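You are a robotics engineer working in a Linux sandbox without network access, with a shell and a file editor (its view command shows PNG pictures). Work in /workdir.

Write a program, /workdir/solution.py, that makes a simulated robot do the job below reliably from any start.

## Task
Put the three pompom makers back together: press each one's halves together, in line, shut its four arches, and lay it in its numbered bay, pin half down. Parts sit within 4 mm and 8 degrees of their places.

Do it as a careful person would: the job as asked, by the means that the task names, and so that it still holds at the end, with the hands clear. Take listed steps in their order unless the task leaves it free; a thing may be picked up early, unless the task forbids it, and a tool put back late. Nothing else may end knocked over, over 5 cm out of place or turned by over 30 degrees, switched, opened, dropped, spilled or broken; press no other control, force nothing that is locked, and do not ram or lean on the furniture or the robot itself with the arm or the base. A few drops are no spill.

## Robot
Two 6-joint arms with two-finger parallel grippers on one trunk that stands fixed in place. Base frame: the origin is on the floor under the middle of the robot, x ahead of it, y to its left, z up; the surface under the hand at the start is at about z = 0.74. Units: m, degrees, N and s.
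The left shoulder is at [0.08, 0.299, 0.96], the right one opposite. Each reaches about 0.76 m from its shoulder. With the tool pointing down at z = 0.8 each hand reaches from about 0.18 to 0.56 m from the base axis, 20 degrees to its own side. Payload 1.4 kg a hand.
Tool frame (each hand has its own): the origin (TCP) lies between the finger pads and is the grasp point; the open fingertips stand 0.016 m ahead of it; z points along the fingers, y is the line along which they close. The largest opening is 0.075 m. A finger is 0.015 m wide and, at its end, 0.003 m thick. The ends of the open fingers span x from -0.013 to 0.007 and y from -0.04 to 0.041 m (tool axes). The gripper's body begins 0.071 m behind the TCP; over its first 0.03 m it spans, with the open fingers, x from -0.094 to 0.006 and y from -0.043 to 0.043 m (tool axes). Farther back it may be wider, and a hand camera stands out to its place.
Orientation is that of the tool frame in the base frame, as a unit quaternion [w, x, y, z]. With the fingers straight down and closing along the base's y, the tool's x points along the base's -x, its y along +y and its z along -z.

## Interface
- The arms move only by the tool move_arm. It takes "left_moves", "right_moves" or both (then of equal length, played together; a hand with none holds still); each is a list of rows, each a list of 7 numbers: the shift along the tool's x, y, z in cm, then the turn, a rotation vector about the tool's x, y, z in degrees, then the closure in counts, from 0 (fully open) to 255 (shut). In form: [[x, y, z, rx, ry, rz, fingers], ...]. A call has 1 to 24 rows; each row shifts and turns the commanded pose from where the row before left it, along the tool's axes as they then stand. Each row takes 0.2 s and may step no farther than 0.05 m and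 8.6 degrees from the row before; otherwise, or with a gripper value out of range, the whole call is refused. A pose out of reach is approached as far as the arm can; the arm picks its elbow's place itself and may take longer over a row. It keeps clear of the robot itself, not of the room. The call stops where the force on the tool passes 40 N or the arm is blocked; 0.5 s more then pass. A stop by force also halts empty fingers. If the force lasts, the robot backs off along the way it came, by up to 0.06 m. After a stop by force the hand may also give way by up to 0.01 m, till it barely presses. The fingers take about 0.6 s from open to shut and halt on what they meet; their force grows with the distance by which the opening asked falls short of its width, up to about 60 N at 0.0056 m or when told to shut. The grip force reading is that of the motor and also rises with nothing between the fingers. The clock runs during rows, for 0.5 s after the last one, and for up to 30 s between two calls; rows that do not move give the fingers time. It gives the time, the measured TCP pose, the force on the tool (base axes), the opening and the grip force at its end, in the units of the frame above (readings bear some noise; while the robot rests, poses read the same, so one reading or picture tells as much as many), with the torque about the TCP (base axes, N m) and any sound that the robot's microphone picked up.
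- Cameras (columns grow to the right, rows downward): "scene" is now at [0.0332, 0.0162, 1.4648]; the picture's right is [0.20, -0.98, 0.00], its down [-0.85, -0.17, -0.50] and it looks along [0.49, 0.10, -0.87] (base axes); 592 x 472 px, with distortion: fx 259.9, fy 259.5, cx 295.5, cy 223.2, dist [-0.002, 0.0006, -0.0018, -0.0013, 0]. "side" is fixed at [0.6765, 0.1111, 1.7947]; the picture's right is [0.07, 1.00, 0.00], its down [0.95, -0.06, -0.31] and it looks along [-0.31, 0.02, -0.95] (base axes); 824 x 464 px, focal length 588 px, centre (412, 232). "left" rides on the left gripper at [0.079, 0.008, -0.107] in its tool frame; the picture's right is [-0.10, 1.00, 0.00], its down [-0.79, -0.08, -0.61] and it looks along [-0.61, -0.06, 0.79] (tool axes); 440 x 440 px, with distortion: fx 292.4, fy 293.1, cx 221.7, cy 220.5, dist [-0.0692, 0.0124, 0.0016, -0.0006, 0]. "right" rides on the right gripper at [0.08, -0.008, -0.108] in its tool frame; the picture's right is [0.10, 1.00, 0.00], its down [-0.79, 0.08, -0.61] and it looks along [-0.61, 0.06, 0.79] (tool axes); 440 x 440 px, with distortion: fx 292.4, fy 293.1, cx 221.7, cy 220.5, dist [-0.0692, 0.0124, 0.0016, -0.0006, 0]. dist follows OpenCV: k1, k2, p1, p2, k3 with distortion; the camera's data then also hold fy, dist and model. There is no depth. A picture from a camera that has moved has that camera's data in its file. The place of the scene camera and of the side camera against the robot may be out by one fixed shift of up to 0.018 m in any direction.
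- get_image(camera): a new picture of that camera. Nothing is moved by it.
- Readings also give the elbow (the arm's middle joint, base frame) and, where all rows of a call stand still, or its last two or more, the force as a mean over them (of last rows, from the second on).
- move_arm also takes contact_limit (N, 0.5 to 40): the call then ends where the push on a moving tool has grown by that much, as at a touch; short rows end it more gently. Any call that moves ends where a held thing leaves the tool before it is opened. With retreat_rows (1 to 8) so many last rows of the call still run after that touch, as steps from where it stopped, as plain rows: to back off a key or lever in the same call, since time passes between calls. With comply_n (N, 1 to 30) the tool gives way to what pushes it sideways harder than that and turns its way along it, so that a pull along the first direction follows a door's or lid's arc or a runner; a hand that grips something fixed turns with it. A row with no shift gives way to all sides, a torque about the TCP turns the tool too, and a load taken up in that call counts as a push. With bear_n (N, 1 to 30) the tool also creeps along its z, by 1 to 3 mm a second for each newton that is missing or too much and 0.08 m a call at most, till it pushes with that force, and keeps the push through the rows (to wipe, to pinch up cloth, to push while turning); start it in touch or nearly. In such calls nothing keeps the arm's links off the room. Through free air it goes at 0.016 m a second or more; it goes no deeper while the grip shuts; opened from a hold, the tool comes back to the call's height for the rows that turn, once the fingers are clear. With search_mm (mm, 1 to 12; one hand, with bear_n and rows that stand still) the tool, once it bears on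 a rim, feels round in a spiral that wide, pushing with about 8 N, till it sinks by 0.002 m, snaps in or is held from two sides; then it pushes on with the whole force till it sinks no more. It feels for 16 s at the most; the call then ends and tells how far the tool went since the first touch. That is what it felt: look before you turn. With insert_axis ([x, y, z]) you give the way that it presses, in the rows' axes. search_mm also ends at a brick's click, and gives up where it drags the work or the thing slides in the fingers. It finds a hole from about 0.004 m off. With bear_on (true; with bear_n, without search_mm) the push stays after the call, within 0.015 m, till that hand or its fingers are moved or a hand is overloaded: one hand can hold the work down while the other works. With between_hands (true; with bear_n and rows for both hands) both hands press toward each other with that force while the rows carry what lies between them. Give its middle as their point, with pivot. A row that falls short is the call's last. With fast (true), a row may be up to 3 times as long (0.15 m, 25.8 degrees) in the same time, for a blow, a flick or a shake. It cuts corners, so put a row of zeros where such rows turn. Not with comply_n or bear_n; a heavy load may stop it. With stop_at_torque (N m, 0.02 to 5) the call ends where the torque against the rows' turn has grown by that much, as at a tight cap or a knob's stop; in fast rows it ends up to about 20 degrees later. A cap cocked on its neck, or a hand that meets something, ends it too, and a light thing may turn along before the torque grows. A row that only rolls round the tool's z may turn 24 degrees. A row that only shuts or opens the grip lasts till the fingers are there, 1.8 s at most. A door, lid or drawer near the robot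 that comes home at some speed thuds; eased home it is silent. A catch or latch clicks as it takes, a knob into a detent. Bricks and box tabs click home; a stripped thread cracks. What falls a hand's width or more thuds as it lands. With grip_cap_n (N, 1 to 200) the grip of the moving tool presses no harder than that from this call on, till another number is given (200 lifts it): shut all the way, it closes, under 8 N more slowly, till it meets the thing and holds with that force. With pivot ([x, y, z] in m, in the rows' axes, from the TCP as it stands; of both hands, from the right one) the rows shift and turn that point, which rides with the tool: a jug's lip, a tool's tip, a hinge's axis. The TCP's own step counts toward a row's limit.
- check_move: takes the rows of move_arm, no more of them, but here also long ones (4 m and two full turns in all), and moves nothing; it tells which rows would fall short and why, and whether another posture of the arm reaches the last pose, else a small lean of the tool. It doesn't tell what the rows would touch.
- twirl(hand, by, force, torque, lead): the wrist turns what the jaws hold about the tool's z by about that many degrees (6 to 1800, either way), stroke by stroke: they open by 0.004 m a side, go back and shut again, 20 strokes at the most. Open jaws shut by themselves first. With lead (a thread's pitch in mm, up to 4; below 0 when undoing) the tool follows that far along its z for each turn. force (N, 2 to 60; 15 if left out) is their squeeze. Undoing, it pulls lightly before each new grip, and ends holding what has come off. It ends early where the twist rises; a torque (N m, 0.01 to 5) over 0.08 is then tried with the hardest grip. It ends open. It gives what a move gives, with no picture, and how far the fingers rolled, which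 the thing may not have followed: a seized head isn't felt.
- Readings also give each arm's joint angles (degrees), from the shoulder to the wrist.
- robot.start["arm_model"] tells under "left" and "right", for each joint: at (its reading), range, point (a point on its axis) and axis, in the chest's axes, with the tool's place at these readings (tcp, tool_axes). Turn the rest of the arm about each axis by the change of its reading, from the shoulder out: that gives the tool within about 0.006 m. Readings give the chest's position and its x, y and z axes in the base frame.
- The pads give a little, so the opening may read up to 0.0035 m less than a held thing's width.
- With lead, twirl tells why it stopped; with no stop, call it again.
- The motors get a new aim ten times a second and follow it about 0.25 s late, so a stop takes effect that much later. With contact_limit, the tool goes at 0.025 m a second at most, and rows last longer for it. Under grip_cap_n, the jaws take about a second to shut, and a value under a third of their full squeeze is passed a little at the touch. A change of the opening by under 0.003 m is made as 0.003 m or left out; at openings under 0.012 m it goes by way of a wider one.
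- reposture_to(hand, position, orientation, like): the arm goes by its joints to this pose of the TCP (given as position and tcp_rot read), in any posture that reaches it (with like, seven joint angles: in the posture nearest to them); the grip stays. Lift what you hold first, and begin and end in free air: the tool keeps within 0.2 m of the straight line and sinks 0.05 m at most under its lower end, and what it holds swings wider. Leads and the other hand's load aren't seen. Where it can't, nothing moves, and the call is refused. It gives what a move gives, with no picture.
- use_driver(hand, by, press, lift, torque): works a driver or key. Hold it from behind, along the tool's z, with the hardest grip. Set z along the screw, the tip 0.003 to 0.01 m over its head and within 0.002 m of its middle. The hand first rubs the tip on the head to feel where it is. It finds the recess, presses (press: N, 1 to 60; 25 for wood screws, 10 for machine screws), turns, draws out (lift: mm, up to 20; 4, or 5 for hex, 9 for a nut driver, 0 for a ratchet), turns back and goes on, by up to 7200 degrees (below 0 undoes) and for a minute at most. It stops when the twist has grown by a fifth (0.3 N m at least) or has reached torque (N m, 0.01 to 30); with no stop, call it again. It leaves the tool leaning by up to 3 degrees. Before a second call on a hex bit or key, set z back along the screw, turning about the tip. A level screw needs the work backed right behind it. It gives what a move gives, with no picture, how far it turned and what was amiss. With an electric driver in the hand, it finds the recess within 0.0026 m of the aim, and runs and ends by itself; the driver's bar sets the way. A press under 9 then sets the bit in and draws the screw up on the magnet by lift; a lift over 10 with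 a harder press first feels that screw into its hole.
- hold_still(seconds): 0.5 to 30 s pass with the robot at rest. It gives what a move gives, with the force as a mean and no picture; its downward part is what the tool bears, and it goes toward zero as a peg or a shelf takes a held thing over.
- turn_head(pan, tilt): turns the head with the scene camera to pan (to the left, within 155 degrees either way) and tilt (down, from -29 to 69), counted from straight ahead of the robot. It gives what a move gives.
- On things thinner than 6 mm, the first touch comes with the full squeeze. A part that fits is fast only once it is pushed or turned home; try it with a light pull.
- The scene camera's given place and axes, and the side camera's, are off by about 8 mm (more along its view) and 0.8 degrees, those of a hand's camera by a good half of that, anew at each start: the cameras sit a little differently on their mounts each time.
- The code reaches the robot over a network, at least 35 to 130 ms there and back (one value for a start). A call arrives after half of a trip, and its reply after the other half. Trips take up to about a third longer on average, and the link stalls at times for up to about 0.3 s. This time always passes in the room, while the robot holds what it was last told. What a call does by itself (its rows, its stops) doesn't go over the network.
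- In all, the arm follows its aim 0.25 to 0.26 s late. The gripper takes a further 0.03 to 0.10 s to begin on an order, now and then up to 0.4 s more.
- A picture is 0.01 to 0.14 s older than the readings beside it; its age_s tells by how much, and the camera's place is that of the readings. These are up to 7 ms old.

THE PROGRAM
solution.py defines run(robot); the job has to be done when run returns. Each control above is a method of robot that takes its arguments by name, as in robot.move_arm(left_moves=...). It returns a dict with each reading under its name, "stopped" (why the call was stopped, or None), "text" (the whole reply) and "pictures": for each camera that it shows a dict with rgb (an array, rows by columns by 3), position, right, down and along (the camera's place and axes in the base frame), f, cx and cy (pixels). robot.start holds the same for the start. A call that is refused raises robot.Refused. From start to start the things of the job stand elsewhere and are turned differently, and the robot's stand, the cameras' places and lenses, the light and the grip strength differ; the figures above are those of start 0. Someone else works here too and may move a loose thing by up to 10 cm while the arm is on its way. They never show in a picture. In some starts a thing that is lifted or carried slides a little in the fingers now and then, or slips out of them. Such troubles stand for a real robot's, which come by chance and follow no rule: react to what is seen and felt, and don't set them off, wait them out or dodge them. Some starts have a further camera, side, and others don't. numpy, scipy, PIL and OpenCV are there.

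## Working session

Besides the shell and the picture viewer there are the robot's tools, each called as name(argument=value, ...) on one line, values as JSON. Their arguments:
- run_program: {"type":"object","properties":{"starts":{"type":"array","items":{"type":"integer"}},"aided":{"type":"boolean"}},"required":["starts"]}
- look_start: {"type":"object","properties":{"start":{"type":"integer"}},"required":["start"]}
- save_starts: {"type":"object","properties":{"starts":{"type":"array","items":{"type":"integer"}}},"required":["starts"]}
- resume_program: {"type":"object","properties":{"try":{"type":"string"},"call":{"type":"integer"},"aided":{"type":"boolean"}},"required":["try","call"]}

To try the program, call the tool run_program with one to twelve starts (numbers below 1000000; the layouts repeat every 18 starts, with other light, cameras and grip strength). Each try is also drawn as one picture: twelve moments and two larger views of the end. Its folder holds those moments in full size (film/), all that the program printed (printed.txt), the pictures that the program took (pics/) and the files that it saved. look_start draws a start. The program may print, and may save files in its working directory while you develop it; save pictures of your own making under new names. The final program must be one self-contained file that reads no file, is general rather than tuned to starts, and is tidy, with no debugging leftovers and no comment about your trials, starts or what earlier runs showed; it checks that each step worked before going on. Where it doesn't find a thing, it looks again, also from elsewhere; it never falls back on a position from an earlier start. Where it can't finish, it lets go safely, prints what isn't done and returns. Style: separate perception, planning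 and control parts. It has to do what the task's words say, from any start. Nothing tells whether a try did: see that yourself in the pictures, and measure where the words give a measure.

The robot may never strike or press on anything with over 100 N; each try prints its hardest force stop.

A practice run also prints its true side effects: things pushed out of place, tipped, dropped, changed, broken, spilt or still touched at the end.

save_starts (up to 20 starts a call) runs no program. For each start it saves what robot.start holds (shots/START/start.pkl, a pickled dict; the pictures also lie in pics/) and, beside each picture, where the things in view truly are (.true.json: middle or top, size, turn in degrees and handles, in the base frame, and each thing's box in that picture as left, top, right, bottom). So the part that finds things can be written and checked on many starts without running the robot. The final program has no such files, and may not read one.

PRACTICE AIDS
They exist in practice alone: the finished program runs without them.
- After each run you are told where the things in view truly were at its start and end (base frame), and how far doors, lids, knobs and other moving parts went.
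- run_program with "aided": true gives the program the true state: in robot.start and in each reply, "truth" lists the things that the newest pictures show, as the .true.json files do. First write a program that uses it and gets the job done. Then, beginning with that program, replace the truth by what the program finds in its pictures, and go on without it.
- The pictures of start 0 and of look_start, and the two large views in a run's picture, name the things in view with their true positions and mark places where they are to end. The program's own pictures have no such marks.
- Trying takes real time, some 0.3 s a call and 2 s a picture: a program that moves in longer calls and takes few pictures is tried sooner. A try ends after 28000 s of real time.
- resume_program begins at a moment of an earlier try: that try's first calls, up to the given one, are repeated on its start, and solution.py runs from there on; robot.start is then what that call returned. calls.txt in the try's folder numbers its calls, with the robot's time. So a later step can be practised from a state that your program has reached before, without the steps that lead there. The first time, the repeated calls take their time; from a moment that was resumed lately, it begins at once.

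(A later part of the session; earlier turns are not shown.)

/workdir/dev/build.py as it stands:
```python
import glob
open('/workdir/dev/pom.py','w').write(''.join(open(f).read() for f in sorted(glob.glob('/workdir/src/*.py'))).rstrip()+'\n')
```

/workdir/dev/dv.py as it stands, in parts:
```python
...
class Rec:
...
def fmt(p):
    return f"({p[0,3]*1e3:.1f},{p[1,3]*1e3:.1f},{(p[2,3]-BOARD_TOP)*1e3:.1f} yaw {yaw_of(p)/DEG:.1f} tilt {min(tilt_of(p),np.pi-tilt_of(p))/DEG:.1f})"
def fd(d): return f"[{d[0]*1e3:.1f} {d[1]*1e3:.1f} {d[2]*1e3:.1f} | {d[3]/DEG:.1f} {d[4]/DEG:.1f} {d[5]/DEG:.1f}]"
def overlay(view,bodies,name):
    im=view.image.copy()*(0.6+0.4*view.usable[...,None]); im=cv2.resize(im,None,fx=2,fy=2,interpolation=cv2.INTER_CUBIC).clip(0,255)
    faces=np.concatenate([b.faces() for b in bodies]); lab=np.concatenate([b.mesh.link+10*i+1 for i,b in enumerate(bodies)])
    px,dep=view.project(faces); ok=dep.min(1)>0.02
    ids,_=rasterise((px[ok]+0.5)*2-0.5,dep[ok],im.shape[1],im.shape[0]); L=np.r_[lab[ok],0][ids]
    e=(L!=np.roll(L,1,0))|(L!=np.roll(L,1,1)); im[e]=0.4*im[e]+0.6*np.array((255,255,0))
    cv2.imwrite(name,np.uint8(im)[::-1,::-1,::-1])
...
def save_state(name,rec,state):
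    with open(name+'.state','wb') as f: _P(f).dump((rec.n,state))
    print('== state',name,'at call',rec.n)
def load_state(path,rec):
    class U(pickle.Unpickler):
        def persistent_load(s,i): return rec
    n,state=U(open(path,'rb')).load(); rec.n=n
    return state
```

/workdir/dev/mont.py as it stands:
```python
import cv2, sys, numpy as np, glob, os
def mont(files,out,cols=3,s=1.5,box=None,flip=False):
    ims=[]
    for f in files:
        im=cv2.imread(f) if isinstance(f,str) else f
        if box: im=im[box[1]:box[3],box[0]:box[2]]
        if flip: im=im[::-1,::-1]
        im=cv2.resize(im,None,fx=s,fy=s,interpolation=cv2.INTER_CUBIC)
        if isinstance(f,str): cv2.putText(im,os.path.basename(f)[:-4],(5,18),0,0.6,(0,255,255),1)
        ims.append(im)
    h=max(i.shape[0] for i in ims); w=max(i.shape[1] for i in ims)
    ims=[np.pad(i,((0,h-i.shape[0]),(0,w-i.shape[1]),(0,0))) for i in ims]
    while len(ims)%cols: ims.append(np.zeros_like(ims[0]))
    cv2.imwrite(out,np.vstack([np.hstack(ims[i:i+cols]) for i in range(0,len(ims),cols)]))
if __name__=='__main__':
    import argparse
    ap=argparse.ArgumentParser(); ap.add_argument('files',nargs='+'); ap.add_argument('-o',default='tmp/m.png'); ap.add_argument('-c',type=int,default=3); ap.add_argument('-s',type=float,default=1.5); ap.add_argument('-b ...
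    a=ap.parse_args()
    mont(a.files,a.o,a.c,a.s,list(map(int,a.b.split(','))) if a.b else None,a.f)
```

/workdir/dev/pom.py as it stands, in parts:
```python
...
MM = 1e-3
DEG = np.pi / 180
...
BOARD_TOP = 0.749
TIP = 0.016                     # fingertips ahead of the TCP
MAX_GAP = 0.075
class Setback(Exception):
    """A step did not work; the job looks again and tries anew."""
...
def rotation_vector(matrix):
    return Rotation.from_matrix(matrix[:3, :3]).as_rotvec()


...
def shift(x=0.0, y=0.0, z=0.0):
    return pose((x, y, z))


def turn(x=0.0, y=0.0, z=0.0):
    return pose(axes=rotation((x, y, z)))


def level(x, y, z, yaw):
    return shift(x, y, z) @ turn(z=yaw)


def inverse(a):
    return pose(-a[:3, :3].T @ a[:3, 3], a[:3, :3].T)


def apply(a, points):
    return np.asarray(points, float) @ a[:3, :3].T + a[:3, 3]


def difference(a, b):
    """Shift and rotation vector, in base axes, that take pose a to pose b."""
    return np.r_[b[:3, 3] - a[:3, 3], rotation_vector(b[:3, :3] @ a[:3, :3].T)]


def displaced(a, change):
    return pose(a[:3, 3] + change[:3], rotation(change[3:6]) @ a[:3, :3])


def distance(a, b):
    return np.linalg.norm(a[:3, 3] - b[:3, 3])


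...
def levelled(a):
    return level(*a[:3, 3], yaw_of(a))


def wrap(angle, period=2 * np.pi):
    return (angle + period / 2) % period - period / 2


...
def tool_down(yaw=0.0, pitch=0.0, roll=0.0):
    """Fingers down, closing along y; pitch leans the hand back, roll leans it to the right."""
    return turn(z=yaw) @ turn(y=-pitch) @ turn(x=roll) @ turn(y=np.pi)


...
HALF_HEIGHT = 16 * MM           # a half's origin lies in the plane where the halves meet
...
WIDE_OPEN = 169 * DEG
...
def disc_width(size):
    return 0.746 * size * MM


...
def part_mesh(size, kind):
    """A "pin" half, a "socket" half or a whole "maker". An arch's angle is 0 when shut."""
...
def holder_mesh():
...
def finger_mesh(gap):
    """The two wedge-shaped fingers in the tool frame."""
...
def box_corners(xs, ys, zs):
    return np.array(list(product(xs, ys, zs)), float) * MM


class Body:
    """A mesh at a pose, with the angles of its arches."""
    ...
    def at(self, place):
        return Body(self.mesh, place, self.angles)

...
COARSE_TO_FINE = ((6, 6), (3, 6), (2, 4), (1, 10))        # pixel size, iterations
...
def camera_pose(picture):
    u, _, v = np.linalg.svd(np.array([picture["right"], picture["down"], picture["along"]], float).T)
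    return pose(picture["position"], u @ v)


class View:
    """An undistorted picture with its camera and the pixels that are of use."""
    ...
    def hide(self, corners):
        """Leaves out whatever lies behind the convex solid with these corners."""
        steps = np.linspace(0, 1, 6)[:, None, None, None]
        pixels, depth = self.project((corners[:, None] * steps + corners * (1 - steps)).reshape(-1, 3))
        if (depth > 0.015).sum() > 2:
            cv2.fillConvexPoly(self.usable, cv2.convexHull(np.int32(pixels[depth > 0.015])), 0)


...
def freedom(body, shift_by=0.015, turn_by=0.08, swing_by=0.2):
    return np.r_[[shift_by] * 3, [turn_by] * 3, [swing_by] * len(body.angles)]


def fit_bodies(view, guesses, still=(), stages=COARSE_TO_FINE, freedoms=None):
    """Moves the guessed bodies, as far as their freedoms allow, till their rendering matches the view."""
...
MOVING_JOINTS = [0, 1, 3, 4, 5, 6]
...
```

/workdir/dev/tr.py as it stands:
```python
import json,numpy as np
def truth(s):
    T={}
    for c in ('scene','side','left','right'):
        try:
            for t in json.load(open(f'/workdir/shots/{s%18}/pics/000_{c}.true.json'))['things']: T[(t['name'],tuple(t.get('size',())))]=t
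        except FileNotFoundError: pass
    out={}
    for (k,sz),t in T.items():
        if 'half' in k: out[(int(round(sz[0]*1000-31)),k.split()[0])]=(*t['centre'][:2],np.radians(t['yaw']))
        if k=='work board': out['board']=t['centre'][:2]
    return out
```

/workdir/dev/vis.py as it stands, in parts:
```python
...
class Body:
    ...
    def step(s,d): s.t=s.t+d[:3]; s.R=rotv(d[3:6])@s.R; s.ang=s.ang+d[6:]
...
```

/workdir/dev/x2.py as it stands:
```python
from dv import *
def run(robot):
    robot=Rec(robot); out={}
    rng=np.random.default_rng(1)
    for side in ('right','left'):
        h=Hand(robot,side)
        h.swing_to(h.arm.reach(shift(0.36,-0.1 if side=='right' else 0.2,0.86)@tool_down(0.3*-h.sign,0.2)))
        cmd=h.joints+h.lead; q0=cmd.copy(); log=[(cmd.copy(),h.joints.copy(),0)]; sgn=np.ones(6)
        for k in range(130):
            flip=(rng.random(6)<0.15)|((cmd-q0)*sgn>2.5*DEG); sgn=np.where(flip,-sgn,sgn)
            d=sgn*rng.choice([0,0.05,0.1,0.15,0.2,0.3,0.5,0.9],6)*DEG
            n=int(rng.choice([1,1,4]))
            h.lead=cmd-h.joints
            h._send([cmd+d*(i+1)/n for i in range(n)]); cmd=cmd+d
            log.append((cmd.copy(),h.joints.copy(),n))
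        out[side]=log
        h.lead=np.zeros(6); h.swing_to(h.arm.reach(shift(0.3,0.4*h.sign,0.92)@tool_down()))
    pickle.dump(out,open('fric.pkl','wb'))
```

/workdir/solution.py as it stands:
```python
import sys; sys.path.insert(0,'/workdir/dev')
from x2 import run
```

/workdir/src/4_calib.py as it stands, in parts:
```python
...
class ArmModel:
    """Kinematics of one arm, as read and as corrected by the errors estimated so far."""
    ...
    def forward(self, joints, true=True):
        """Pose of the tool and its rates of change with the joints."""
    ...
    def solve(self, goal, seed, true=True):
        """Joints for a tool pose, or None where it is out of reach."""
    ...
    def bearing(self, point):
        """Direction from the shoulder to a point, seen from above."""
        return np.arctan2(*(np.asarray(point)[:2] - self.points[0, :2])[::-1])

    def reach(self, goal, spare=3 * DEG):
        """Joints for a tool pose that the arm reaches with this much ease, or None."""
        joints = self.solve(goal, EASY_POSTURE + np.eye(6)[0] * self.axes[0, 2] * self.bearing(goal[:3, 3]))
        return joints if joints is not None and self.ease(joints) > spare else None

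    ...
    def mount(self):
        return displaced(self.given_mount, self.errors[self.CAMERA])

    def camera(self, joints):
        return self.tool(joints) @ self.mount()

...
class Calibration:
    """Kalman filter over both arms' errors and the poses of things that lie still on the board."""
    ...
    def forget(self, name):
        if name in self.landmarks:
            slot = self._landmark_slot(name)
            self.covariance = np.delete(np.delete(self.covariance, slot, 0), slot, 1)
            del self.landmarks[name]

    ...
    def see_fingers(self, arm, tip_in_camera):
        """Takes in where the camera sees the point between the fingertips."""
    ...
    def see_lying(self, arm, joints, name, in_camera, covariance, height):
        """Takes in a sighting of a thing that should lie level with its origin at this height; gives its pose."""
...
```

```bash
cd /workdir; cat > src/5_control.py <<'E'

# =============================================================================================
# Control: one arm with its gripper and camera
# =============================================================================================

SIDES = {"left": 1, "right": -1}
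GRIPPER_BODY = np.r_[box_corners((7,), (-100, 100), (-47, -80)), box_corners((-40,), (-100, 100), (-77, -80))]
HAND_HULLS = (np.r_[box_corners((-6, 9), (-4, 4), (16,)), box_corners((-52, 11), (-20, 20), (-50,))],
              np.r_[box_corners((-52, 11), (-20, 20), (-50,)), box_corners((-95, 11), (-50, 50), (-75, -200))],
              box_corners((0, 100), (-30, 30), (-90, -140)))


class Hand:
    """Brings the tool to true poses in spite of soft joints and friction."""

    FRICTION = np.array([0.27, 0.7, 0.43, 0.4, 0.33, 0.42]) * DEG       # how far each joint trails its command
    STILL = 0.05 * DEG
    NUDGING = [2, 3, 4]                                                 # joints with short levers

    def __init__(self, robot, side):
        self.robot, self.side, self.sign = robot, side, SIDES[side]
        self.arm = ArmModel(robot.start, side)
        self.arm.given_mount = inverse(self.arm.tool(self.arm.rest, False)) @ camera_pose(robot.start["pictures"][side])
        self.joints, self.lead = self.arm.rest, np.zeros(6)
        self.closure, self.partner = 0, None
        self._read(robot.start)

    @property
    def pose(self):
        return self.arm.tool(self.joints)

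    def _read(self, reply):
        """Takes the joint readings, refined by the position reading."""
        def reading(name):
            return np.array(reply[f"{self.side}_{name}"])

        joints = reading("joint angles")[MOVING_JOINTS] * DEG
        tool, rates = self.arm.forward(joints, False)
        joints += np.linalg.pinv(rates[:3]) @ (reading("position") - tool[:3, 3])
        self.lead, self.joints = self.lead - (joints - self.joints), joints
        self.gap, self.force = float(reading("finger_gap")), reading("contact_force")

    def _send(self, commands, **options):
        """Commands these joint angles, row by row; gives the reason of a stop, or None."""
        for first in range(0, len(commands), 24):
            part = [self.joints + self.lead, *commands[first:first + 24]]
            poses = [self.arm.tool(joints, False) for joints in part]
            steps = [inverse(a) @ b for a, b in zip(poses, poses[1:])]
            rows = [np.r_[step[:3, 3] * 100, rotation_vector(step) / DEG].tolist() + [self.closure] for step in steps]
            reply = self.robot.move_arm(**{self.side + "_moves": rows}, **options)
            self.lead = part[-1] - self.joints
            self._read(reply)
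            self.partner._read(reply)
            if reply["stopped"]:
                self.lead = np.zeros(6)
                return reply["stopped"]
        return None

    def _track(self, goals, step):
        """Joint angles along straight lines through the goals."""
        track, here = [self.joints], self.pose
        for goal in goals:
            change = difference(here, goal)
            count = int(max(np.linalg.norm(change[:3]) / step, np.linalg.norm(change[3:]) / (6 * DEG))) + 1
            for share in np.arange(1, count + 1) / count:
                track.append(self.arm.solve(displaced(here, change * share), track[-1]))
                if track[-1] is None:
                    raise Setback(f"the {self.side} hand cannot reach")
            here = goal
        return track

    def _drive(self, track, touching=False, **options):
        """Follows the track, leading each joint that has to move by its friction."""
        lead, commands, anchor = np.clip(self.lead, -self.FRICTION / 2, self.FRICTION / 2), [], track[0]
        for joints in track[1:]:
            moving = np.abs(joints - anchor) > self.STILL
            lead = np.where(moving, self.FRICTION * np.clip((joints - anchor) / (2 * self.STILL), -1, 1), lead)
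            anchor = np.where(moving, joints, anchor)
            commands.append(joints + lead)
        stopped = self._send(commands, **options)
        if not touching and not stopped:
            trust = np.interp(np.abs(self.joints - track[0]) / DEG, (0.1, 0.2, 2, 10), (0, 0.3, 0.3, 0.8))
            self.lead = np.clip(self.lead + trust * (lead - self.lead), -1.25 * self.FRICTION, 1.25 * self.FRICTION)
        return stopped

    def move(self, *goals, step=0.02, **options):
        """Moves along straight lines; gives the reason of a stop, or None."""
        return self._drive(self._track(goals, step), **options)

    def nudge(self, goal, within=1 * MM, slack=1.0, tries=6):
        """Corrects a small error of position; in height, slack times as much will do."""
        for _ in range(tries):
            tool, rates = self.arm.forward(self.joints)
            error = (goal - tool)[:3, 3]
            if abs(error[2]) < slack * within and np.linalg.norm(error[:2]) < within:
                return
            weight = np.array([1, 1, 1 / slack])
            joints = self.joints.copy()
            joints[self.NUDGING] += np.linalg.lstsq(np.r_[rates[:3, self.NUDGING] * weight[:, None], 0.02 * np.eye(3)],
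                                                    np.r_[0.85 * error * weight, 0, 0, 0])[0]
            self._drive([self.joints, joints])

    def swing_to(self, target):
        """Goes to these joint angles, the tool's point on a straight line where the arm allows."""
        start, end = self.pose, self.arm.tool(target)
        count = int(max(distance(start, end) / 0.03, np.abs(target - self.joints).sum() / (9 * DEG),
                        np.linalg.norm(difference(start, end)[3:]) / (5 * DEG))) + 1
        shares = np.r_[np.arange(count), count - 0.5, count - 0.15, count] / count
        between = [self.joints + (target - self.joints) * share for share in shares]
        straight = [self.arm.solve(pose(start[:3, 3] + (end - start)[:3, 3] * share, self.arm.tool(joints)[:3, :3]), joints)
                    for share, joints in zip(shares, between)]
        return self._drive(between if any(joints is None for joints in straight) else straight)

    def open(self, gap=MAX_GAP):
        self.closure = round(255 * (1 - min(gap / MAX_GAP, 1)))
        self._send([self.joints + self.lead])

    def shut(self, force):
        self.closure = 255
        self._send([self.joints + self.lead] * 3, grip_cap_n=force)

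    def view(self, picture=None):
        """A new picture, with both hands' bodies left out."""
        picture = picture or self.robot.get_image(camera=self.side)["pictures"][self.side]
        view = View(picture, self.arm.camera(self.joints))
        view.hide(apply(self.pose, GRIPPER_BODY))
        view.fingers = [Body(finger_mesh(self.gap), self.pose)]
        return view
E
python dev/build.py
cat > dev/x3.py <<'E'
from dv import *
from tr import truth
PAD=np.array([1.5,0,9.5])*MM
def pad_at(point,axes): return pose(point,axes[:3,:3])@shift(*-PAD)
def calibrate_fingers(cal,h,pic):
    v=h.view(pic); f=v.fingers[0]; v.fingers=[]
    fit,=fit_bodies(v,[f],freedoms=[freedom(f,.006,.3*DEG)])
    cal.see_fingers(h.arm,apply(inverse(v.camera)@fit.body.pose,(0,0,TIP)))
def aim(h,target,axes,rng,ahead=0.045):
    m=h.arm.mount(); d=np.array([-0.004,0,TIP+ahead])-m[:3,3]; d/=np.linalg.norm(d)
    return pose(np.array(target)-axes[:3,:3]@(m[:3,3]+d*rng),axes[:3,:3])
def goto(h,goal):
    q=h.arm.reach(goal,0)
    if q is None: raise Setback('reach '+fmt(goal))
    h.swing_to(q)
def up(p,dz): return shift(z=dz)@p
def see(cal,h,name,guess,height,wide=False,held=None):
    v=h.view(); gs=[guess]; fr=[freedom(guess,0.03 if wide else 0.015)]
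    if held is not None: gs.append(held.at(h.pose@held.pose)); fr.append(freedom(held,0.003,0.06,0.05))
    fits=fit_bodies(v,gs,stages=((10,6),)+COARSE_TO_FINE if wide else COARSE_TO_FINE,freedoms=fr); fit=fits[0]
    overlay(v,[f.body for f in fits]+v.fingers,f'o{h.robot.n:03d}.jpg')
    p=cal.see_lying(h.arm,h.joints,name,inverse(v.camera)@fit.body.pose,fit.covariance,height)
    print(h.robot.n,h.side[0],name,'agr',round(fit.agreement,2),'moved',fd(difference(guess.pose,fit.body.pose)),'->',fmt(p),(fit.body.angles/DEG).round(),name in cal.landmarks)
    if held is not None:
        q=h.arm.mount()@inverse(v.camera)@fits[1].body.pose
        print('     held agr',round(fits[1].agreement,2),'moved',fd(difference(gs[1].pose,fits[1].body.pose)),'rel',fd(difference(p,h.pose@q)),'sd',np.sqrt(np.diag(fit.covariance))[:3]*1e3,np.sqrt(np.diag(fits[1].covariance))[:3]*1e3)
        return fit.body.at(p),fits[1].body.at(q)
    return fit.body.at(p)
def see_held(h,held):
    v=h.view(); g=held.at(h.pose@held.pose)
    fit,=fit_bodies(v,[g],freedoms=[freedom(g,0.005,0.12,0.1)])
    overlay(v,[fit.body]+v.fingers,f'o{h.robot.n:03d}.jpg')
    print(h.robot.n,h.side[0],'held agr',round(fit.agreement,2),'moved',fd(difference(g.pose,fit.body.pose)),(fit.body.angles/DEG).round(),'gap',h.gap)
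    return fit.body.at(inverse(h.pose)@fit.body.pose)
def park(h): goto(h,shift(0.22,0.46*h.sign,0.95)@tool_down(h.sign*0.6))
def pick(cal,h,name,body,height,grip,opening,force):
    goto(h,body.pose@grip@shift(z=-0.09)); body=see(cal,h,name,body,height,wide=True)
    h.move(body.pose@grip@shift(z=-0.035)); body=see(cal,h,name,body,height)
    h.open(opening); g=body.pose@grip
    h.move(g@shift(z=-0.012),step=0.01); h.nudge(g@shift(z=-0.012),1*MM,2)
    h.move(g,step=0.004); e=difference(g,h.pose); h.nudge(g,1.2*MM); print('   at grip',fd(e),fd(difference(g,h.pose)),h.force)
    h.shut(force); cal.forget(name)
    held=body.at(inverse(h.pose)@body.pose)
    h.move(up(h.pose,0.04),step=0.01)
    return see_held(h,held)
def startup(robot):
    L,R=Hand(robot,'left'),Hand(robot,'right'); L.partner,R.partner=R,L; cal=Calibration([L.arm,R.arm])
    for h in (L,R): calibrate_fingers(cal,h,robot.start['pictures'][h.side])
    holder=Body(holder_mesh(),level(0.53,0.067,BOARD_TOP,0))
    park(L)
    for h in (R,L):
        for yaw,rng in ((0,0.32),(-35,0.25),(35,0.23)):
            b=h.arm.bearing(holder.pose[:3,3])
            for pitch in (0,10,20,30):
                g=aim(h,holder.pose[:3,3]+(-0.01,0,0.02),tool_down(b+yaw*DEG,pitch*DEG),rng,0.07)
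                if h.arm.reach(g) is not None: break
            goto(h,g)
            holder=see(cal,h,'holder',holder,BOARD_TOP,wide=True)
        park(h)
    return L,R,cal,holder
def run(robot):
    robot=Rec(robot); T=truth(0); size=48
    L,R,cal,holder=startup(robot)
    save_state('cal',robot,(L,R,cal,holder))
    x,y,yaw=T[size,'socket']; sock=Body(part_mesh(size,'socket'),level(x,y,BOARD_TOP,wrap(yaw-np.pi/2,np.pi)+np.pi/2),[WIDE_OPEN]*2)
    x,y,yaw=T[size,'pin']; pin=Body(part_mesh(size,'pin'),level(x,y,BOARD_TOP+HALF_HEIGHT,wrap(yaw,np.pi)),[WIDE_OPEN]*2)
    sock=pick(cal,R,'sock',sock,BOARD_TOP,pad_at((0,0,14.5*MM),tool_down(0,0)),disc_width(size)+0.016,40)
    goto(R,shift(0.33,-0.2,0.85)@tool_down(-0.3)); sock=see_held(R,sock)
    pin=pick(cal,L,'pin',pin,BOARD_TOP+HALF_HEIGHT,pad_at((0,0,-3.5*MM),tool_down(-45*DEG,0)),0.026,25)
    spot=level(0.35,0.05,BOARD_TOP+HALF_HEIGHT,-35*DEG)
    goto(L,up(spot@inverse(pin.pose),0.045)); pin=see_held(L,pin)
    g=spot@inverse(pin.pose); L.move(up(g,0.008),step=0.01); L.move(g,step=0.003); print('put',fd(difference(g,L.pose)),L.force)
    L.open(0.026); pin=pin.at(spot); L.move(up(g,0.05)); L.open(); pin=see(cal,L,'pin',pin,BOARD_TOP+HALF_HEIGHT); park(L)
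    save_state('placed',robot,(L,R,cal,holder,pin,sock))
    for dz,back in ((0.06,0.03),(0.035,0.0),(0.014,0),(0.013,0)):
        g=shift(z=dz)@levelled(pin.pose)@shift(x=-back)@inverse(sock.pose)
        if dz>0.05: goto(R,g)
        elif dz>0.0135: R.move(g,step=0.01)
        if dz<0.02: R.nudge(g,0.6*MM,2)
        pin,sock=see(cal,R,'pin',pin,BOARD_TOP+HALF_HEIGHT,held=sock)
    save_state('hover',robot,(L,R,cal,holder,pin,sock))
    for dz in (0.009,0.006,0.003,0,-0.003,-0.006,-0.01,-0.014,-0.018):
        g=shift(z=dz)@levelled(pin.pose)@inverse(sock.pose)
        R.move(g,step=0.003,touching=True); print(robot.n,dz,fd(difference(levelled(pin.pose),R.pose@sock.pose)),R.force,[l for l in robot.last['text'].split('\n') if 'ound' in l or 'click' in l])
        if dz in (0.006,0,-0.018): see(cal,R,'pin',pin,BOARD_TOP+HALF_HEIGHT,held=sock)
    R.move(up(R.pose,0.03),step=0.005)
    see_held(R,Body(part_mesh(size,'maker'),sock.pose,np.r_[pin.angles,sock.angles]))
    save_state('pressed',robot,(L,R,cal,holder,pin,sock))
E
sed -i 's/from x[0-9a-z]* import/from x3 import/' solution.py
```

```text
(no output)
```

run_program(starts=[0], aided=true)

```text
start 0: the program ran to its end; ended at 145 s after 82 calls; force stops 0; side effects: pom half is still touched; picture: runs/012_start0/film.png
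truly, at the start (base frame, m): pin half middle [0.386, 0.203, 0.762], turned 8.0 degrees; pin half middle [0.441, 0.498, 0.762], turned -133.0 degrees; pin half middle [0.45, 0.344, 0.762], turned -1.0 degrees; socket half middle [0.346, -0.232, 0.757], turned 98.0 degrees; socket half middle [0.332, 0.008, 0.757], turned -83.0 degrees; socket half middle [0.477, -0.17, 0.757], turned -42.0 degrees; teal first upper arch middle [0.341, -0.057, 0.754], turned to 168.0 degrees (shut 0.0, open 180.0); teal second upper arch middle [0.322, 0.073, 0.754], turned to 170.0 degrees (shut 0.0, open 180.0); white first upper arch middle [0.339, -0.177, 0.754], turned to 166.0 degrees (shut 0.0, open 180.0); blue second upper arch middle [0.419, -0.121, 0.754], turned to 169.0 degrees (shut 0.0, open 180.0); work board middle [0.436, 0.07, 0.744], turned -90.0 degrees; white second lower arch middle [0.331, 0.196, 0.76], turned to 168.0 degrees (shut 0.0, open 180.0); blue second lower arch middle [0.374, 0.343, 0.761], turned to 170.0 degrees (shut 0.0, open 180.0); white first lower arch middle [0.44, 0.212, 0.76], turned to 172.0 degrees (shut 0.0, open 180.0); teal first lower arch middle [0.397, 0.449, 0.76], turned to 170.0 degrees (shut 0.0, open 180.0); maker holder middle [0.53, 0.067, 0.759], turned -90.0 degrees
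truly, at the end (base frame, m): pin half middle [0.386, 0.203, 0.762], turned 8.0 degrees; pin half middle [0.35, 0.059, 0.762], turned 144.0 degrees; pin half middle [0.45, 0.344, 0.762], turned -1.0 degrees; socket half middle [0.346, -0.232, 0.757], turned 98.0 degrees; socket half middle [0.348, 0.051, 0.803], turned 148.0 degrees; socket half middle [0.477, -0.17, 0.757], turned -42.0 degrees; teal second upper arch middle [0.404, 0.019, 0.798], turned to 169.9 degrees (shut 0.0, open 180.0); teal first upper arch middle [0.291, 0.085, 0.802], turned to 168.1 degrees (shut 0.0, open 180.0); teal second lower arch middle [0.403, 0.021, 0.76], turned to 169.0 degrees (shut 0.0, open 180.0); teal first lower arch middle [0.296, 0.096, 0.76], turned to 170.0 degrees (shut 0.0, open 180.0); work board middle [0.436, 0.07, 0.744], turned -90.0 degrees; white second lower arch middle [0.331, 0.196, 0.76], turned to 168.0 degrees (shut 0.0, open 180.0); maker holder middle [0.53, 0.067, 0.759], turned -90.0 degrees; white first lower arch middle [0.44, 0.213, 0.76], turned to 172.0 degrees (shut 0.0, open 180.0); blue second upper arch middle [0.419, -0.121, 0.754], turned to 169.0 degrees (shut 0.0, open 180.0); white first upper arch middle [0.339, -0.177, 0.754], turned to 166.0 degrees (shut 0.0, open 180.0)
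truly, parts that move: teal first upper arch turns from 0 (shut) to 180 (open) degrees: 168 at the start, 168 to 168.1 on the way, 168.1 at the end; teal second upper arch turns from 0 (shut) to 180 (open) degrees: 170 at the start, 169.9 to 170 on the way, 169.9 at the end; white first upper arch turns from 0 (shut) to 180 (open) degrees: 166 at the start, 166 to 166 on the way, 166 at the end; blue second upper arch turns from 0 (shut) to 180 (open) degrees: 169 at the start, 169 to 169 on the way, 169 at the end; white second lower arch turns from 0 (shut) to 180 (open) degrees: 168 at the start, 168 to 168 on the way, 168 at the end; blue second lower arch turns from 0 (shut) to 180 (open) degrees: 170 at the start, 170 to 170 on the way, 170 at the end; white first lower arch turns from 0 (shut) to 180 (open) degrees: 172 at the start, 172 to 172 on the way, 172 at the end; teal first lower arch turns from 0 (shut) to 180 (open) degrees: 170 at the start, 170 to 170 on the way, 170 at the end
2.3]
52 l pin agr 0.9 moved [0.0 -0.7 3.5 | -0.8 0.6 -0.1] -> (348.0,51.6,16.6 yaw -34.8 tilt 0.6) [168. 170.] True
== state placed at call 54
56 r pin agr 0.9 moved [-0.7 3.3 -0.2 | 0.1 0.4 0.5] -> (345.8,53.5,16.3 yaw -34.3 tilt 0.9) [169. 170.] True
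     held agr 0.73 moved [-0.0 -0.1 0.1 | -0.1 -0.0 0.1] rel [-22.7 14.9 62.2 | 0.4 -0.6 -0.4] sd [0.15 0.17 0.33] [0.05 0.05 0.08]
58 r pin agr 0.92 moved [2.4 -1.7 -1.4 | -0.7 -0.5 -0.1] -> (347.9,51.5,14.9 yaw -34.5 tilt 1.1) [169. 174.] True
     held agr 0.75 moved [0.1 0.0 0.0 | 0.1 -0.2 -0.1] rel [-1.7 1.8 37.5 | 1.4 -0.6 -0.2] sd [0.33 0.23 1.03] [0.05 0.06 0.08]
61 r pin agr 0.83 moved [0.5 -2.3 -6.2 | 1.3 -5.0 2.5] -> (348.4,49.2,8.7 yaw -32.2 tilt 4.9) [166. 166.] False
     held agr 0.74 moved [0.0 0.1 -0.1 | 0.4 0.0 0.1] rel [-0.9 2.8 19.4 | 0.3 4.8 -2.2] sd [0.28 0.19 0.86] [0.06 0.06 0.09]
68 r pin agr 0.81 moved [1.7 -1.8 3.8 | 1.2 3.4 1.9] -> (349.9,46.9,13.3 yaw -30.4 tilt 2.0) [164. 160.] True
     held agr 0.74 moved [0.0 0.0 -0.1 | 0.0 0.1 0.0] rel [-0.5 3.6 12.0 | -0.8 0.1 -4.0] sd [0.3  0.2  0.86] [0.06 0.07 0.09]
== state hover at call 68
69 0.009 [-1.4 1.2 11.8 | 0.7 0.1 0.0] [-6.7 -3.4  2.1] []
70 0.006 [-1.1 3.0 11.4 | 0.7 -0.1 0.0] [-6.7 -4.5  3.8] []
71 r pin agr 0.7 moved [-6.1 4.7 8.8 | 0.8 3.1 1.7] -> (343.8,51.6,22.1 yaw -28.7 tilt 2.9) [155. 155.] False
     held agr 0.72 moved [-0.0 -0.1 0.2 | -0.3 -0.1 -0.1] rel [5.0 -1.8 2.8 | -1.8 -1.9 -1.8] sd [0.15 0.14 0.45] [0.06 0.07 0.1 ]
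72 0.003 [-0.5 2.8 11.5 | 1.0 -0.2 0.2] [ 0.  -0.3  5.5] []
73 0 [0.2 2.6 11.3 | 1.0 -0.2 0.0] [-1.7 -0.4  6.3] []
74 r pin agr 0.72 moved [-5.3 3.4 8.9 | 2.0 2.1 0.1] -> (344.6,50.3,22.2 yaw -30.3 tilt 3.5) [164. 157.] False
     held agr 0.72 moved [-0.1 -0.0 0.1 | -0.1 0.1 -0.1] rel [5.4 -0.9 2.5 | -2.6 -0.9 -0.1] sd [0.15 0.12 0.44] [0.06 0.07 0.09]
75 -0.003 [0.3 2.7 11.0 | 1.1 -0.2 0.0] [1.5 0.8 8.3] []
76 -0.006 [-0.1 3.6 10.9 | 1.3 -0.3 0.1] [2.1 1.8 9.2] []
77 -0.01 [-0.6 4.6 10.6 | 1.5 -0.5 0.2] [-0.8 -0.9  9.8] []
78 -0.014 [0.7 4.7 10.4 | 1.6 -0.3 -0.1] [-4.  -4.8 10. ] []
79 -0.018 [-0.0 6.0 10.3 | 2.1 -0.2 -0.0] [ 0.9 -0.5 12.4] []
80 r pin agr 0.83 moved [-2.7 -2.5 4.1 | 8.4 -3.1 -5.2] -> (347.2,44.4,17.4 yaw -35.6 tilt 10.7) [164. 168.] False
     held agr 0.73 moved [-0.1 -0.0 0.2 | -0.1 0.1 0.0] rel [2.6 8.5 6.3 | -7.8 4.4 5.3] sd [0.33 0.18 0.93] [0.06 0.07 0.09]
82 r held agr 0.43 moved [-4.1 5.2 -6.3 | 7.6 14.5 1.7] [166. 158. 164. 168.] gap 0.0342
== state pressed at call 82
```

```bash
cd /workdir; head -32 runs/012_start0/printed.txt | cut -c1-200; cd runs/012_start0; ls o*.jpg | tr '\n' ' '; python ../../dev/mont.py o05[268].jpg o061.jpg o068.jpg o074.jpg -o ../../tmp/m.png -c 3 -s 0.9 -b 180,120,700,880
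```

```text
3 r holder agr 0.8 moved [-15.7 -2.6 -8.9 | 1.0 5.2 2.3] -> (543.6,64.0,0.0 yaw 2.6 tilt 0.2) [] True
5 r holder agr 0.7 moved [-2.3 0.8 -1.5 | -0.4 0.8 -0.0] -> (540.5,62.8,-0.1 yaw 2.4 tilt 0.4) [] True
7 r holder agr 0.74 moved [3.9 -1.0 4.7 | 1.5 -1.1 0.1] -> (542.9,57.3,0.3 yaw 0.9 tilt 0.5) [] True
11 l holder agr 0.75 moved [-8.8 -4.4 3.8 | -3.1 -1.7 -1.4] -> (533.4,66.2,-0.0 yaw 1.1 tilt 0.1) [] True
13 l holder agr 0.64 moved [0.4 2.8 0.9 | 0.3 -0.0 0.4] -> (531.6,69.3,0.3 yaw 1.7 tilt 0.2) [] True
15 l holder agr 0.64 moved [-0.6 -2.5 1.2 | -0.2 -0.0 -0.2] -> (532.6,67.3,0.7 yaw 1.0 tilt 0.1) [] True
== state cal at call 17
20 r sock agr 0.88 moved [1.6 1.1 0.1 | 0.9 -0.4 1.8] -> (333.3,8.2,0.1 yaw 98.7 tilt 0.7) [170. 167.] True
22 r sock agr 0.83 moved [0.8 -0.7 -0.6 | -0.2 0.6 -0.0] -> (333.8,7.3,-0.2 yaw 98.7 tilt 0.3) [170. 167.] True
   at grip [-0.9 -0.8 -1.0 | -0.0 -0.3 0.0] [-0.7 -0.8 -0.8 | 0.0 -0.2 0.1] [ 0.7  0.9 -0.1]
30 r held agr 0.73 moved [-0.8 -0.0 0.6 | -0.3 0.1 -0.3] [169. 168.] gap 0.0342
33 r held agr 0.78 moved [0.0 -0.0 -0.1 | -0.3 -0.2 -0.1] [170. 168.] gap 0.0342
35 l pin agr 0.92 moved [-5.8 1.9 0.9 | -0.2 -0.2 0.7] -> (434.8,500.1,16.1 yaw 47.6 tilt 0.2) [168. 170.] True
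37 l pin agr 0.91 moved [-0.8 1.6 -0.7 | -0.2 -0.3 0.4] -> (433.3,501.7,15.7 yaw 47.9 tilt 0.3) [168. 170.] True
   at grip [0.8 0.4 -0.2 | 0.1 -0.1 0.0] [0.8 0.4 -0.2 | 0.1 -0.1 0.0] [0.2 0.6 1.5]
44 l held agr 0.88 moved [-0.3 0.1 0.0 | -0.3 -0.6 0.1] [168. 170.] gap 0.0083
46 l held agr 0.87 moved [0.2 0.2 0.6 | 0.3 -0.1 -0.0] [168. 170.] gap 0.0083
put [0.5 -1.1 2.5 | -0.3 -0.3 0.0] [-0.6  1.   2.3]
52 l pin agr 0.9 moved [0.0 -0.7 3.5 | -0.8 0.6 -0.1] -> (348.0,51.6,16.6 yaw -34.8 tilt 0.6) [168. 170.] True
== state placed at call 54
56 r pin agr 0.9 moved [-0.7 3.3 -0.2 | 0.1 0.4 0.5] -> (345.8,53.5,16.3 yaw -34.3 tilt 0.9) [169. 170.] True
     held agr 0.73 moved [-0.0 -0.1 0.1 | -0.1 -0.0 0.1] rel [-22.7 14.9 62.2 | 0.4 -0.6 -0.4] sd [0.15 0.17 0.33] [0.05 0.05 0.08]
58 r pin agr 0.92 moved [2.4 -1.7 -1.4 | -0.7 -0.5 -0.1] -> (347.9,51.5,14.9 yaw -34.5 tilt 1.1) [169. 174.] True
     held agr 0.75 moved [0.1 0.0 0.0 | 0.1 -0.2 -0.1] rel [-1.7 1.8 37.5 | 1.4 -0.6 -0.2] sd [0.33 0.23 1.03] [0.05 0.06 0.08]
61 r pin agr 0.83 moved [0.5 -2.3 -6.2 | 1.3 -5.0 2.5] -> (348.4,49.2,8.7 yaw -32.2 tilt 4.9) [166. 166.] False
     held agr 0.74 moved [0.0 0.1 -0.1 | 0.4 0.0 0.1] rel [-0.9 2.8 19.4 | 0.3 4.8 -2.2] sd [0.28 0.19 0.86] [0.06 0.06 0.09]
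68 r pin agr 0.81 moved [1.7 -1.8 3.8 | 1.2 3.4 1.9] -> (349.9,46.9,13.3 yaw -30.4 tilt 2.0) [164. 160.] True
     held agr 0.74 moved [0.0 0.0 -0.1 | 0.0 0.1 0.0] rel [-0.5 3.6 12.0 | -0.8 0.1 -4.0] sd [0.3  0.2  0.86] [0.06 0.07 0.09]
== state hover at call 68
69 0.009 [-1.4 1.2 11.8 | 0.7 0.1 0.0] [-6.7 -3.4  2.1] []
70 0.006 [-1.1 3.0 11.4 | 0.7 -0.1 0.0] [-6.7 -4.5  3.8] []
71 r pin agr 0.7 moved [-6.1 4.7 8.8 | 0.8 3.1 1.7] -> (343.8,51.6,22.1 yaw -28.7 tilt 2.9) [155. 155.] False
o003.jpg o005.jpg o007.jpg o011.jpg o013.jpg o015.jpg o020.jpg o022.jpg o030.jpg o033.jpg o035.jpg o037.jpg o044.jpg o046.jpg o052.jpg o056.jpg o058.jpg o061.jpg o068.jpg o071.jpg o074.jpg o080.jpg o082.jpg 
```

View /workdir/tmp/m.png

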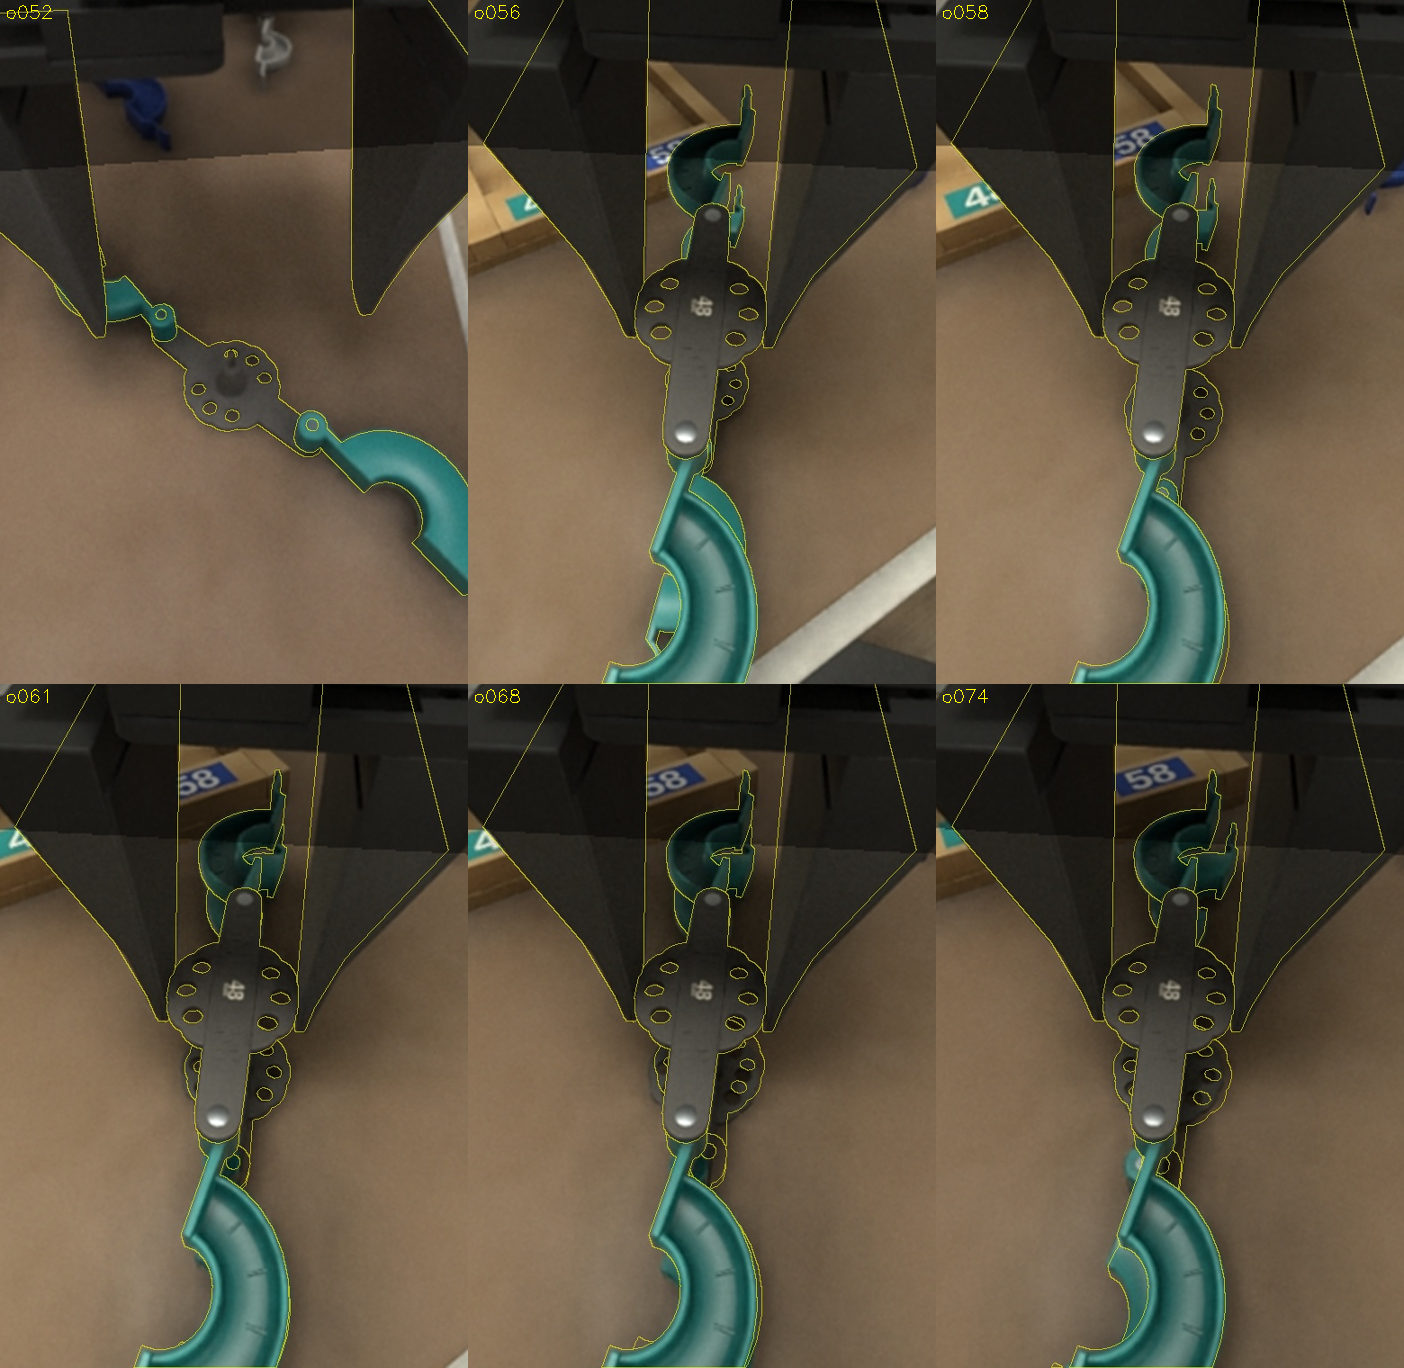

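```bash
cd /workdir; cat >> dev/dv.py <<'E'
COL={38:'white',48:'teal',58:'blue'}
def true_half(tr,size,kind):
    lv='lower' if kind=='pin' else 'upper'; t=tr[f'{kind} half{size}']
    pv=[tr[f'{COL[size]} {w} {lv} arch']['pivot'] for w in ('first','second')]
    c=np.mean([t['centre'][:2],pv[0][:2],pv[1][:2]],0); z=t['centre'][2]+(0.003 if kind=='pin' else -0.008)
    return np.r_[c,z],t['yaw']
def true_rel(tr,size):
    a,ya=true_half(tr,size,'pin'); b,yb=true_half(tr,size,'socket')
    return np.r_[(b-a)*1e3,(yb-ya+90)%180-90]
E
cat > dev/x4.py <<'E'
from x3 import *
import copy
def run(robot):
    robot=Rec(robot); size=48
    L,R,cal,holder,pin,sock=load_state('/workdir/runs/012_start0/placed.state',robot)
    data=[]
    def grab(h,tag):
        v=h.view(); data.append((tag,v,R.pose.copy(),copy.deepcopy(robot.truth),R.gap)); print(tag,true_rel(robot.truth,size))
    def hov(dx,dy,dz,yaw=0): return shift(z=dz)@levelled(pin.pose)@shift(dx,dy)@turn(z=yaw*DEG)@inverse(sock.pose)
    goto(R,hov(0.03,-0.05,0.045)); grab(R,'side')
    pin,sock=see(cal,R,'pin',pin,BOARD_TOP+HALF_HEIGHT,held=sock)
    R.move(hov(0.0,-0.03,0.025)); grab(R,'side2')
    R.move(hov(0.0,0.0,0.02,30)); grab(R,'yaw30')
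    R.move(hov(0.0,0.0,0.014,15)); grab(R,'yaw15')
    R.move(hov(0.0,0.0,0.014)); grab(R,'over')
    for yaw,pitch in ((-125,10),(-100,25)):
        goto(L,aim(L,pin.pose[:3,3],tool_down(yaw*DEG,pitch*DEG),0.25,0.13)); grab(L,'left')
    for d in ((2,0),(0,2),(-2,-2)):
        R.nudge(hov(d[0]*MM,d[1]*MM,0.014),0.6*MM,2); grab(R,'over'); grab(L,'left')
    pickle.dump((data,pin,sock),open('data.pkl','wb'))
E
sed -i 's/from x[0-9a-z]* import/from x4 import/' solution.py
```

```text
(no output)
```

resume_program(try="012_start0", call=54, aided=true)

```text
start 0: the program ran to its end; ended at 140 s after 40 calls; force stops 0; side effects: pom half is still touched; picture: runs/013_start0/film.png
truly, at the start (base frame, m): pin half middle [0.386, 0.203, 0.762], turned 8.0 degrees; pin half middle [0.441, 0.498, 0.762], turned -133.0 degrees; pin half middle [0.45, 0.344, 0.762], turned -1.0 degrees; socket half middle [0.346, -0.232, 0.757], turned 98.0 degrees; socket half middle [0.332, 0.008, 0.757], turned -83.0 degrees; socket half middle [0.477, -0.17, 0.757], turned -42.0 degrees; teal first upper arch middle [0.341, -0.057, 0.754], turned to 168.0 degrees (shut 0.0, open 180.0); teal second upper arch middle [0.322, 0.073, 0.754], turned to 170.0 degrees (shut 0.0, open 180.0); white first upper arch middle [0.339, -0.177, 0.754], turned to 166.0 degrees (shut 0.0, open 180.0); blue second upper arch middle [0.419, -0.121, 0.754], turned to 169.0 degrees (shut 0.0, open 180.0); work board middle [0.436, 0.07, 0.744], turned -90.0 degrees; white second lower arch middle [0.331, 0.196, 0.76], turned to 168.0 degrees (shut 0.0, open 180.0); blue second lower arch middle [0.374, 0.343, 0.761], turned to 170.0 degrees (shut 0.0, open 180.0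); white first lower arch middle [0.44, 0.212, 0.76], turned to 172.0 degrees (shut 0.0, open 180.0); teal first lower arch middle [0.397, 0.449, 0.76], turned to 170.0 degrees (shut 0.0, open 180.0); maker holder middle [0.53, 0.067, 0.759], turned -90.0 degrees
truly, at the end (base frame, m): pin half middle [0.386, 0.203, 0.762], turned 8.0 degrees; pin half middle [0.348, 0.055, 0.762], turned 144.0 degrees; pin half middle [0.45, 0.344, 0.762], turned -1.0 degrees; socket half middle [0.346, -0.232, 0.757], turned 98.0 degrees; socket half middle [0.343, 0.053, 0.786], turned 145.0 degrees; socket half middle [0.477, -0.17, 0.757], turned -42.0 degrees; teal second upper arch middle [0.397, 0.017, 0.781], turned to 169.9 degrees (shut 0.0, open 180.0); teal first upper arch middle [0.289, 0.09, 0.786], turned to 168.1 degrees (shut 0.0, open 180.0); teal first lower arch middle [0.294, 0.091, 0.76], turned to 170.0 degrees (shut 0.0, open 180.0); teal second lower arch middle [0.402, 0.017, 0.76], turned to 169.0 degrees (shut 0.0, open 180.0); work board middle [0.436, 0.07, 0.744], turned -90.0 degrees; white second lower arch middle [0.331, 0.196, 0.76], turned to 168.0 degrees (shut 0.0, open 180.0); white first lower arch middle [0.44, 0.212, 0.76], turned to 172.0 degrees (shut 0.0, open 180.0); maker holder middle [0.53, 0.067, 0.759], turned -90.0 degrees; blue second upper arch middle [0.419, -0.121, 0.754], turned to 169.0 degrees (shut 0.0, open 180.0); white first upper arch middle [0.339, -0.177, 0.754], turned to 166.0 degrees (shut 0.0, open 180.0)
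truly, parts that move: teal first upper arch turns from 0 (shut) to 180 (open) degrees: 168 at the start, 168 to 168.1 on the way, 168.1 at the end; teal second upper arch turns from 0 (shut) to 180 (open) degrees: 170 at the start, 169.9 to 170 on the way, 169.9 at the end; white first upper arch turns from 0 (shut) to 180 (open) degrees: 166 at the start, 166 to 166 on the way, 166 at the end; blue second upper arch turns from 0 (shut) to 180 (open) degrees: 169 at the start, 169 to 169 on the way, 169 at the end; white second lower arch turns from 0 (shut) to 180 (open) degrees: 168 at the start, 168 to 168 on the way, 168 at the end; blue second lower arch turns from 0 (shut) to 180 (open) degrees: 170 at the start, 170 to 170 on the way, 170 at the end; white first lower arch turns from 0 (shut) to 180 (open) degrees: 172 at the start, 172 to 172 on the way, 172 at the end; teal first lower arch turns from 0 (shut) to 180 (open) degrees: 170 at the start, 170 to 170 on the way, 170 at the end
side [ -2.33 -61.    47.     0.  ]
57 r pin agr 0.94 moved [-2.7 2.4 -0.7 | 0.9 -1.1 0.3] -> (345.1,53.1,16.0 yaw -34.8 tilt 0.4) [169. 170.] True
     held agr 0.76 moved [0.0 0.1 0.1 | 0.2 -0.2 0.0] rel [-0.4 -60.3 46.8 | 0.1 0.4 -0.3] sd [0.07 0.06 0.24] [0.04 0.05 0.07]
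side2 [-19.   -25.33  26.     0.  ]
yaw30 [-0.33  1.   21.   30.  ]
yaw15 [-6.33 -0.   11.   16.  ]
over [-3.67 -0.33 13.    1.  ]
left [-3.33 -1.   13.    1.  ]
left [ 0.33 -4.   13.    0.  ]
over [ 1. -3. 13.  0.]
left [ 1. -3. 13.  0.]
over [-0.33 -1.   13.    0.  ]
left [-0.33 -1.   13.    0.  ]
over [-5.33 -1.67 13.    1.  ]
left [-5.33 -1.67 13.    1.  ]
```

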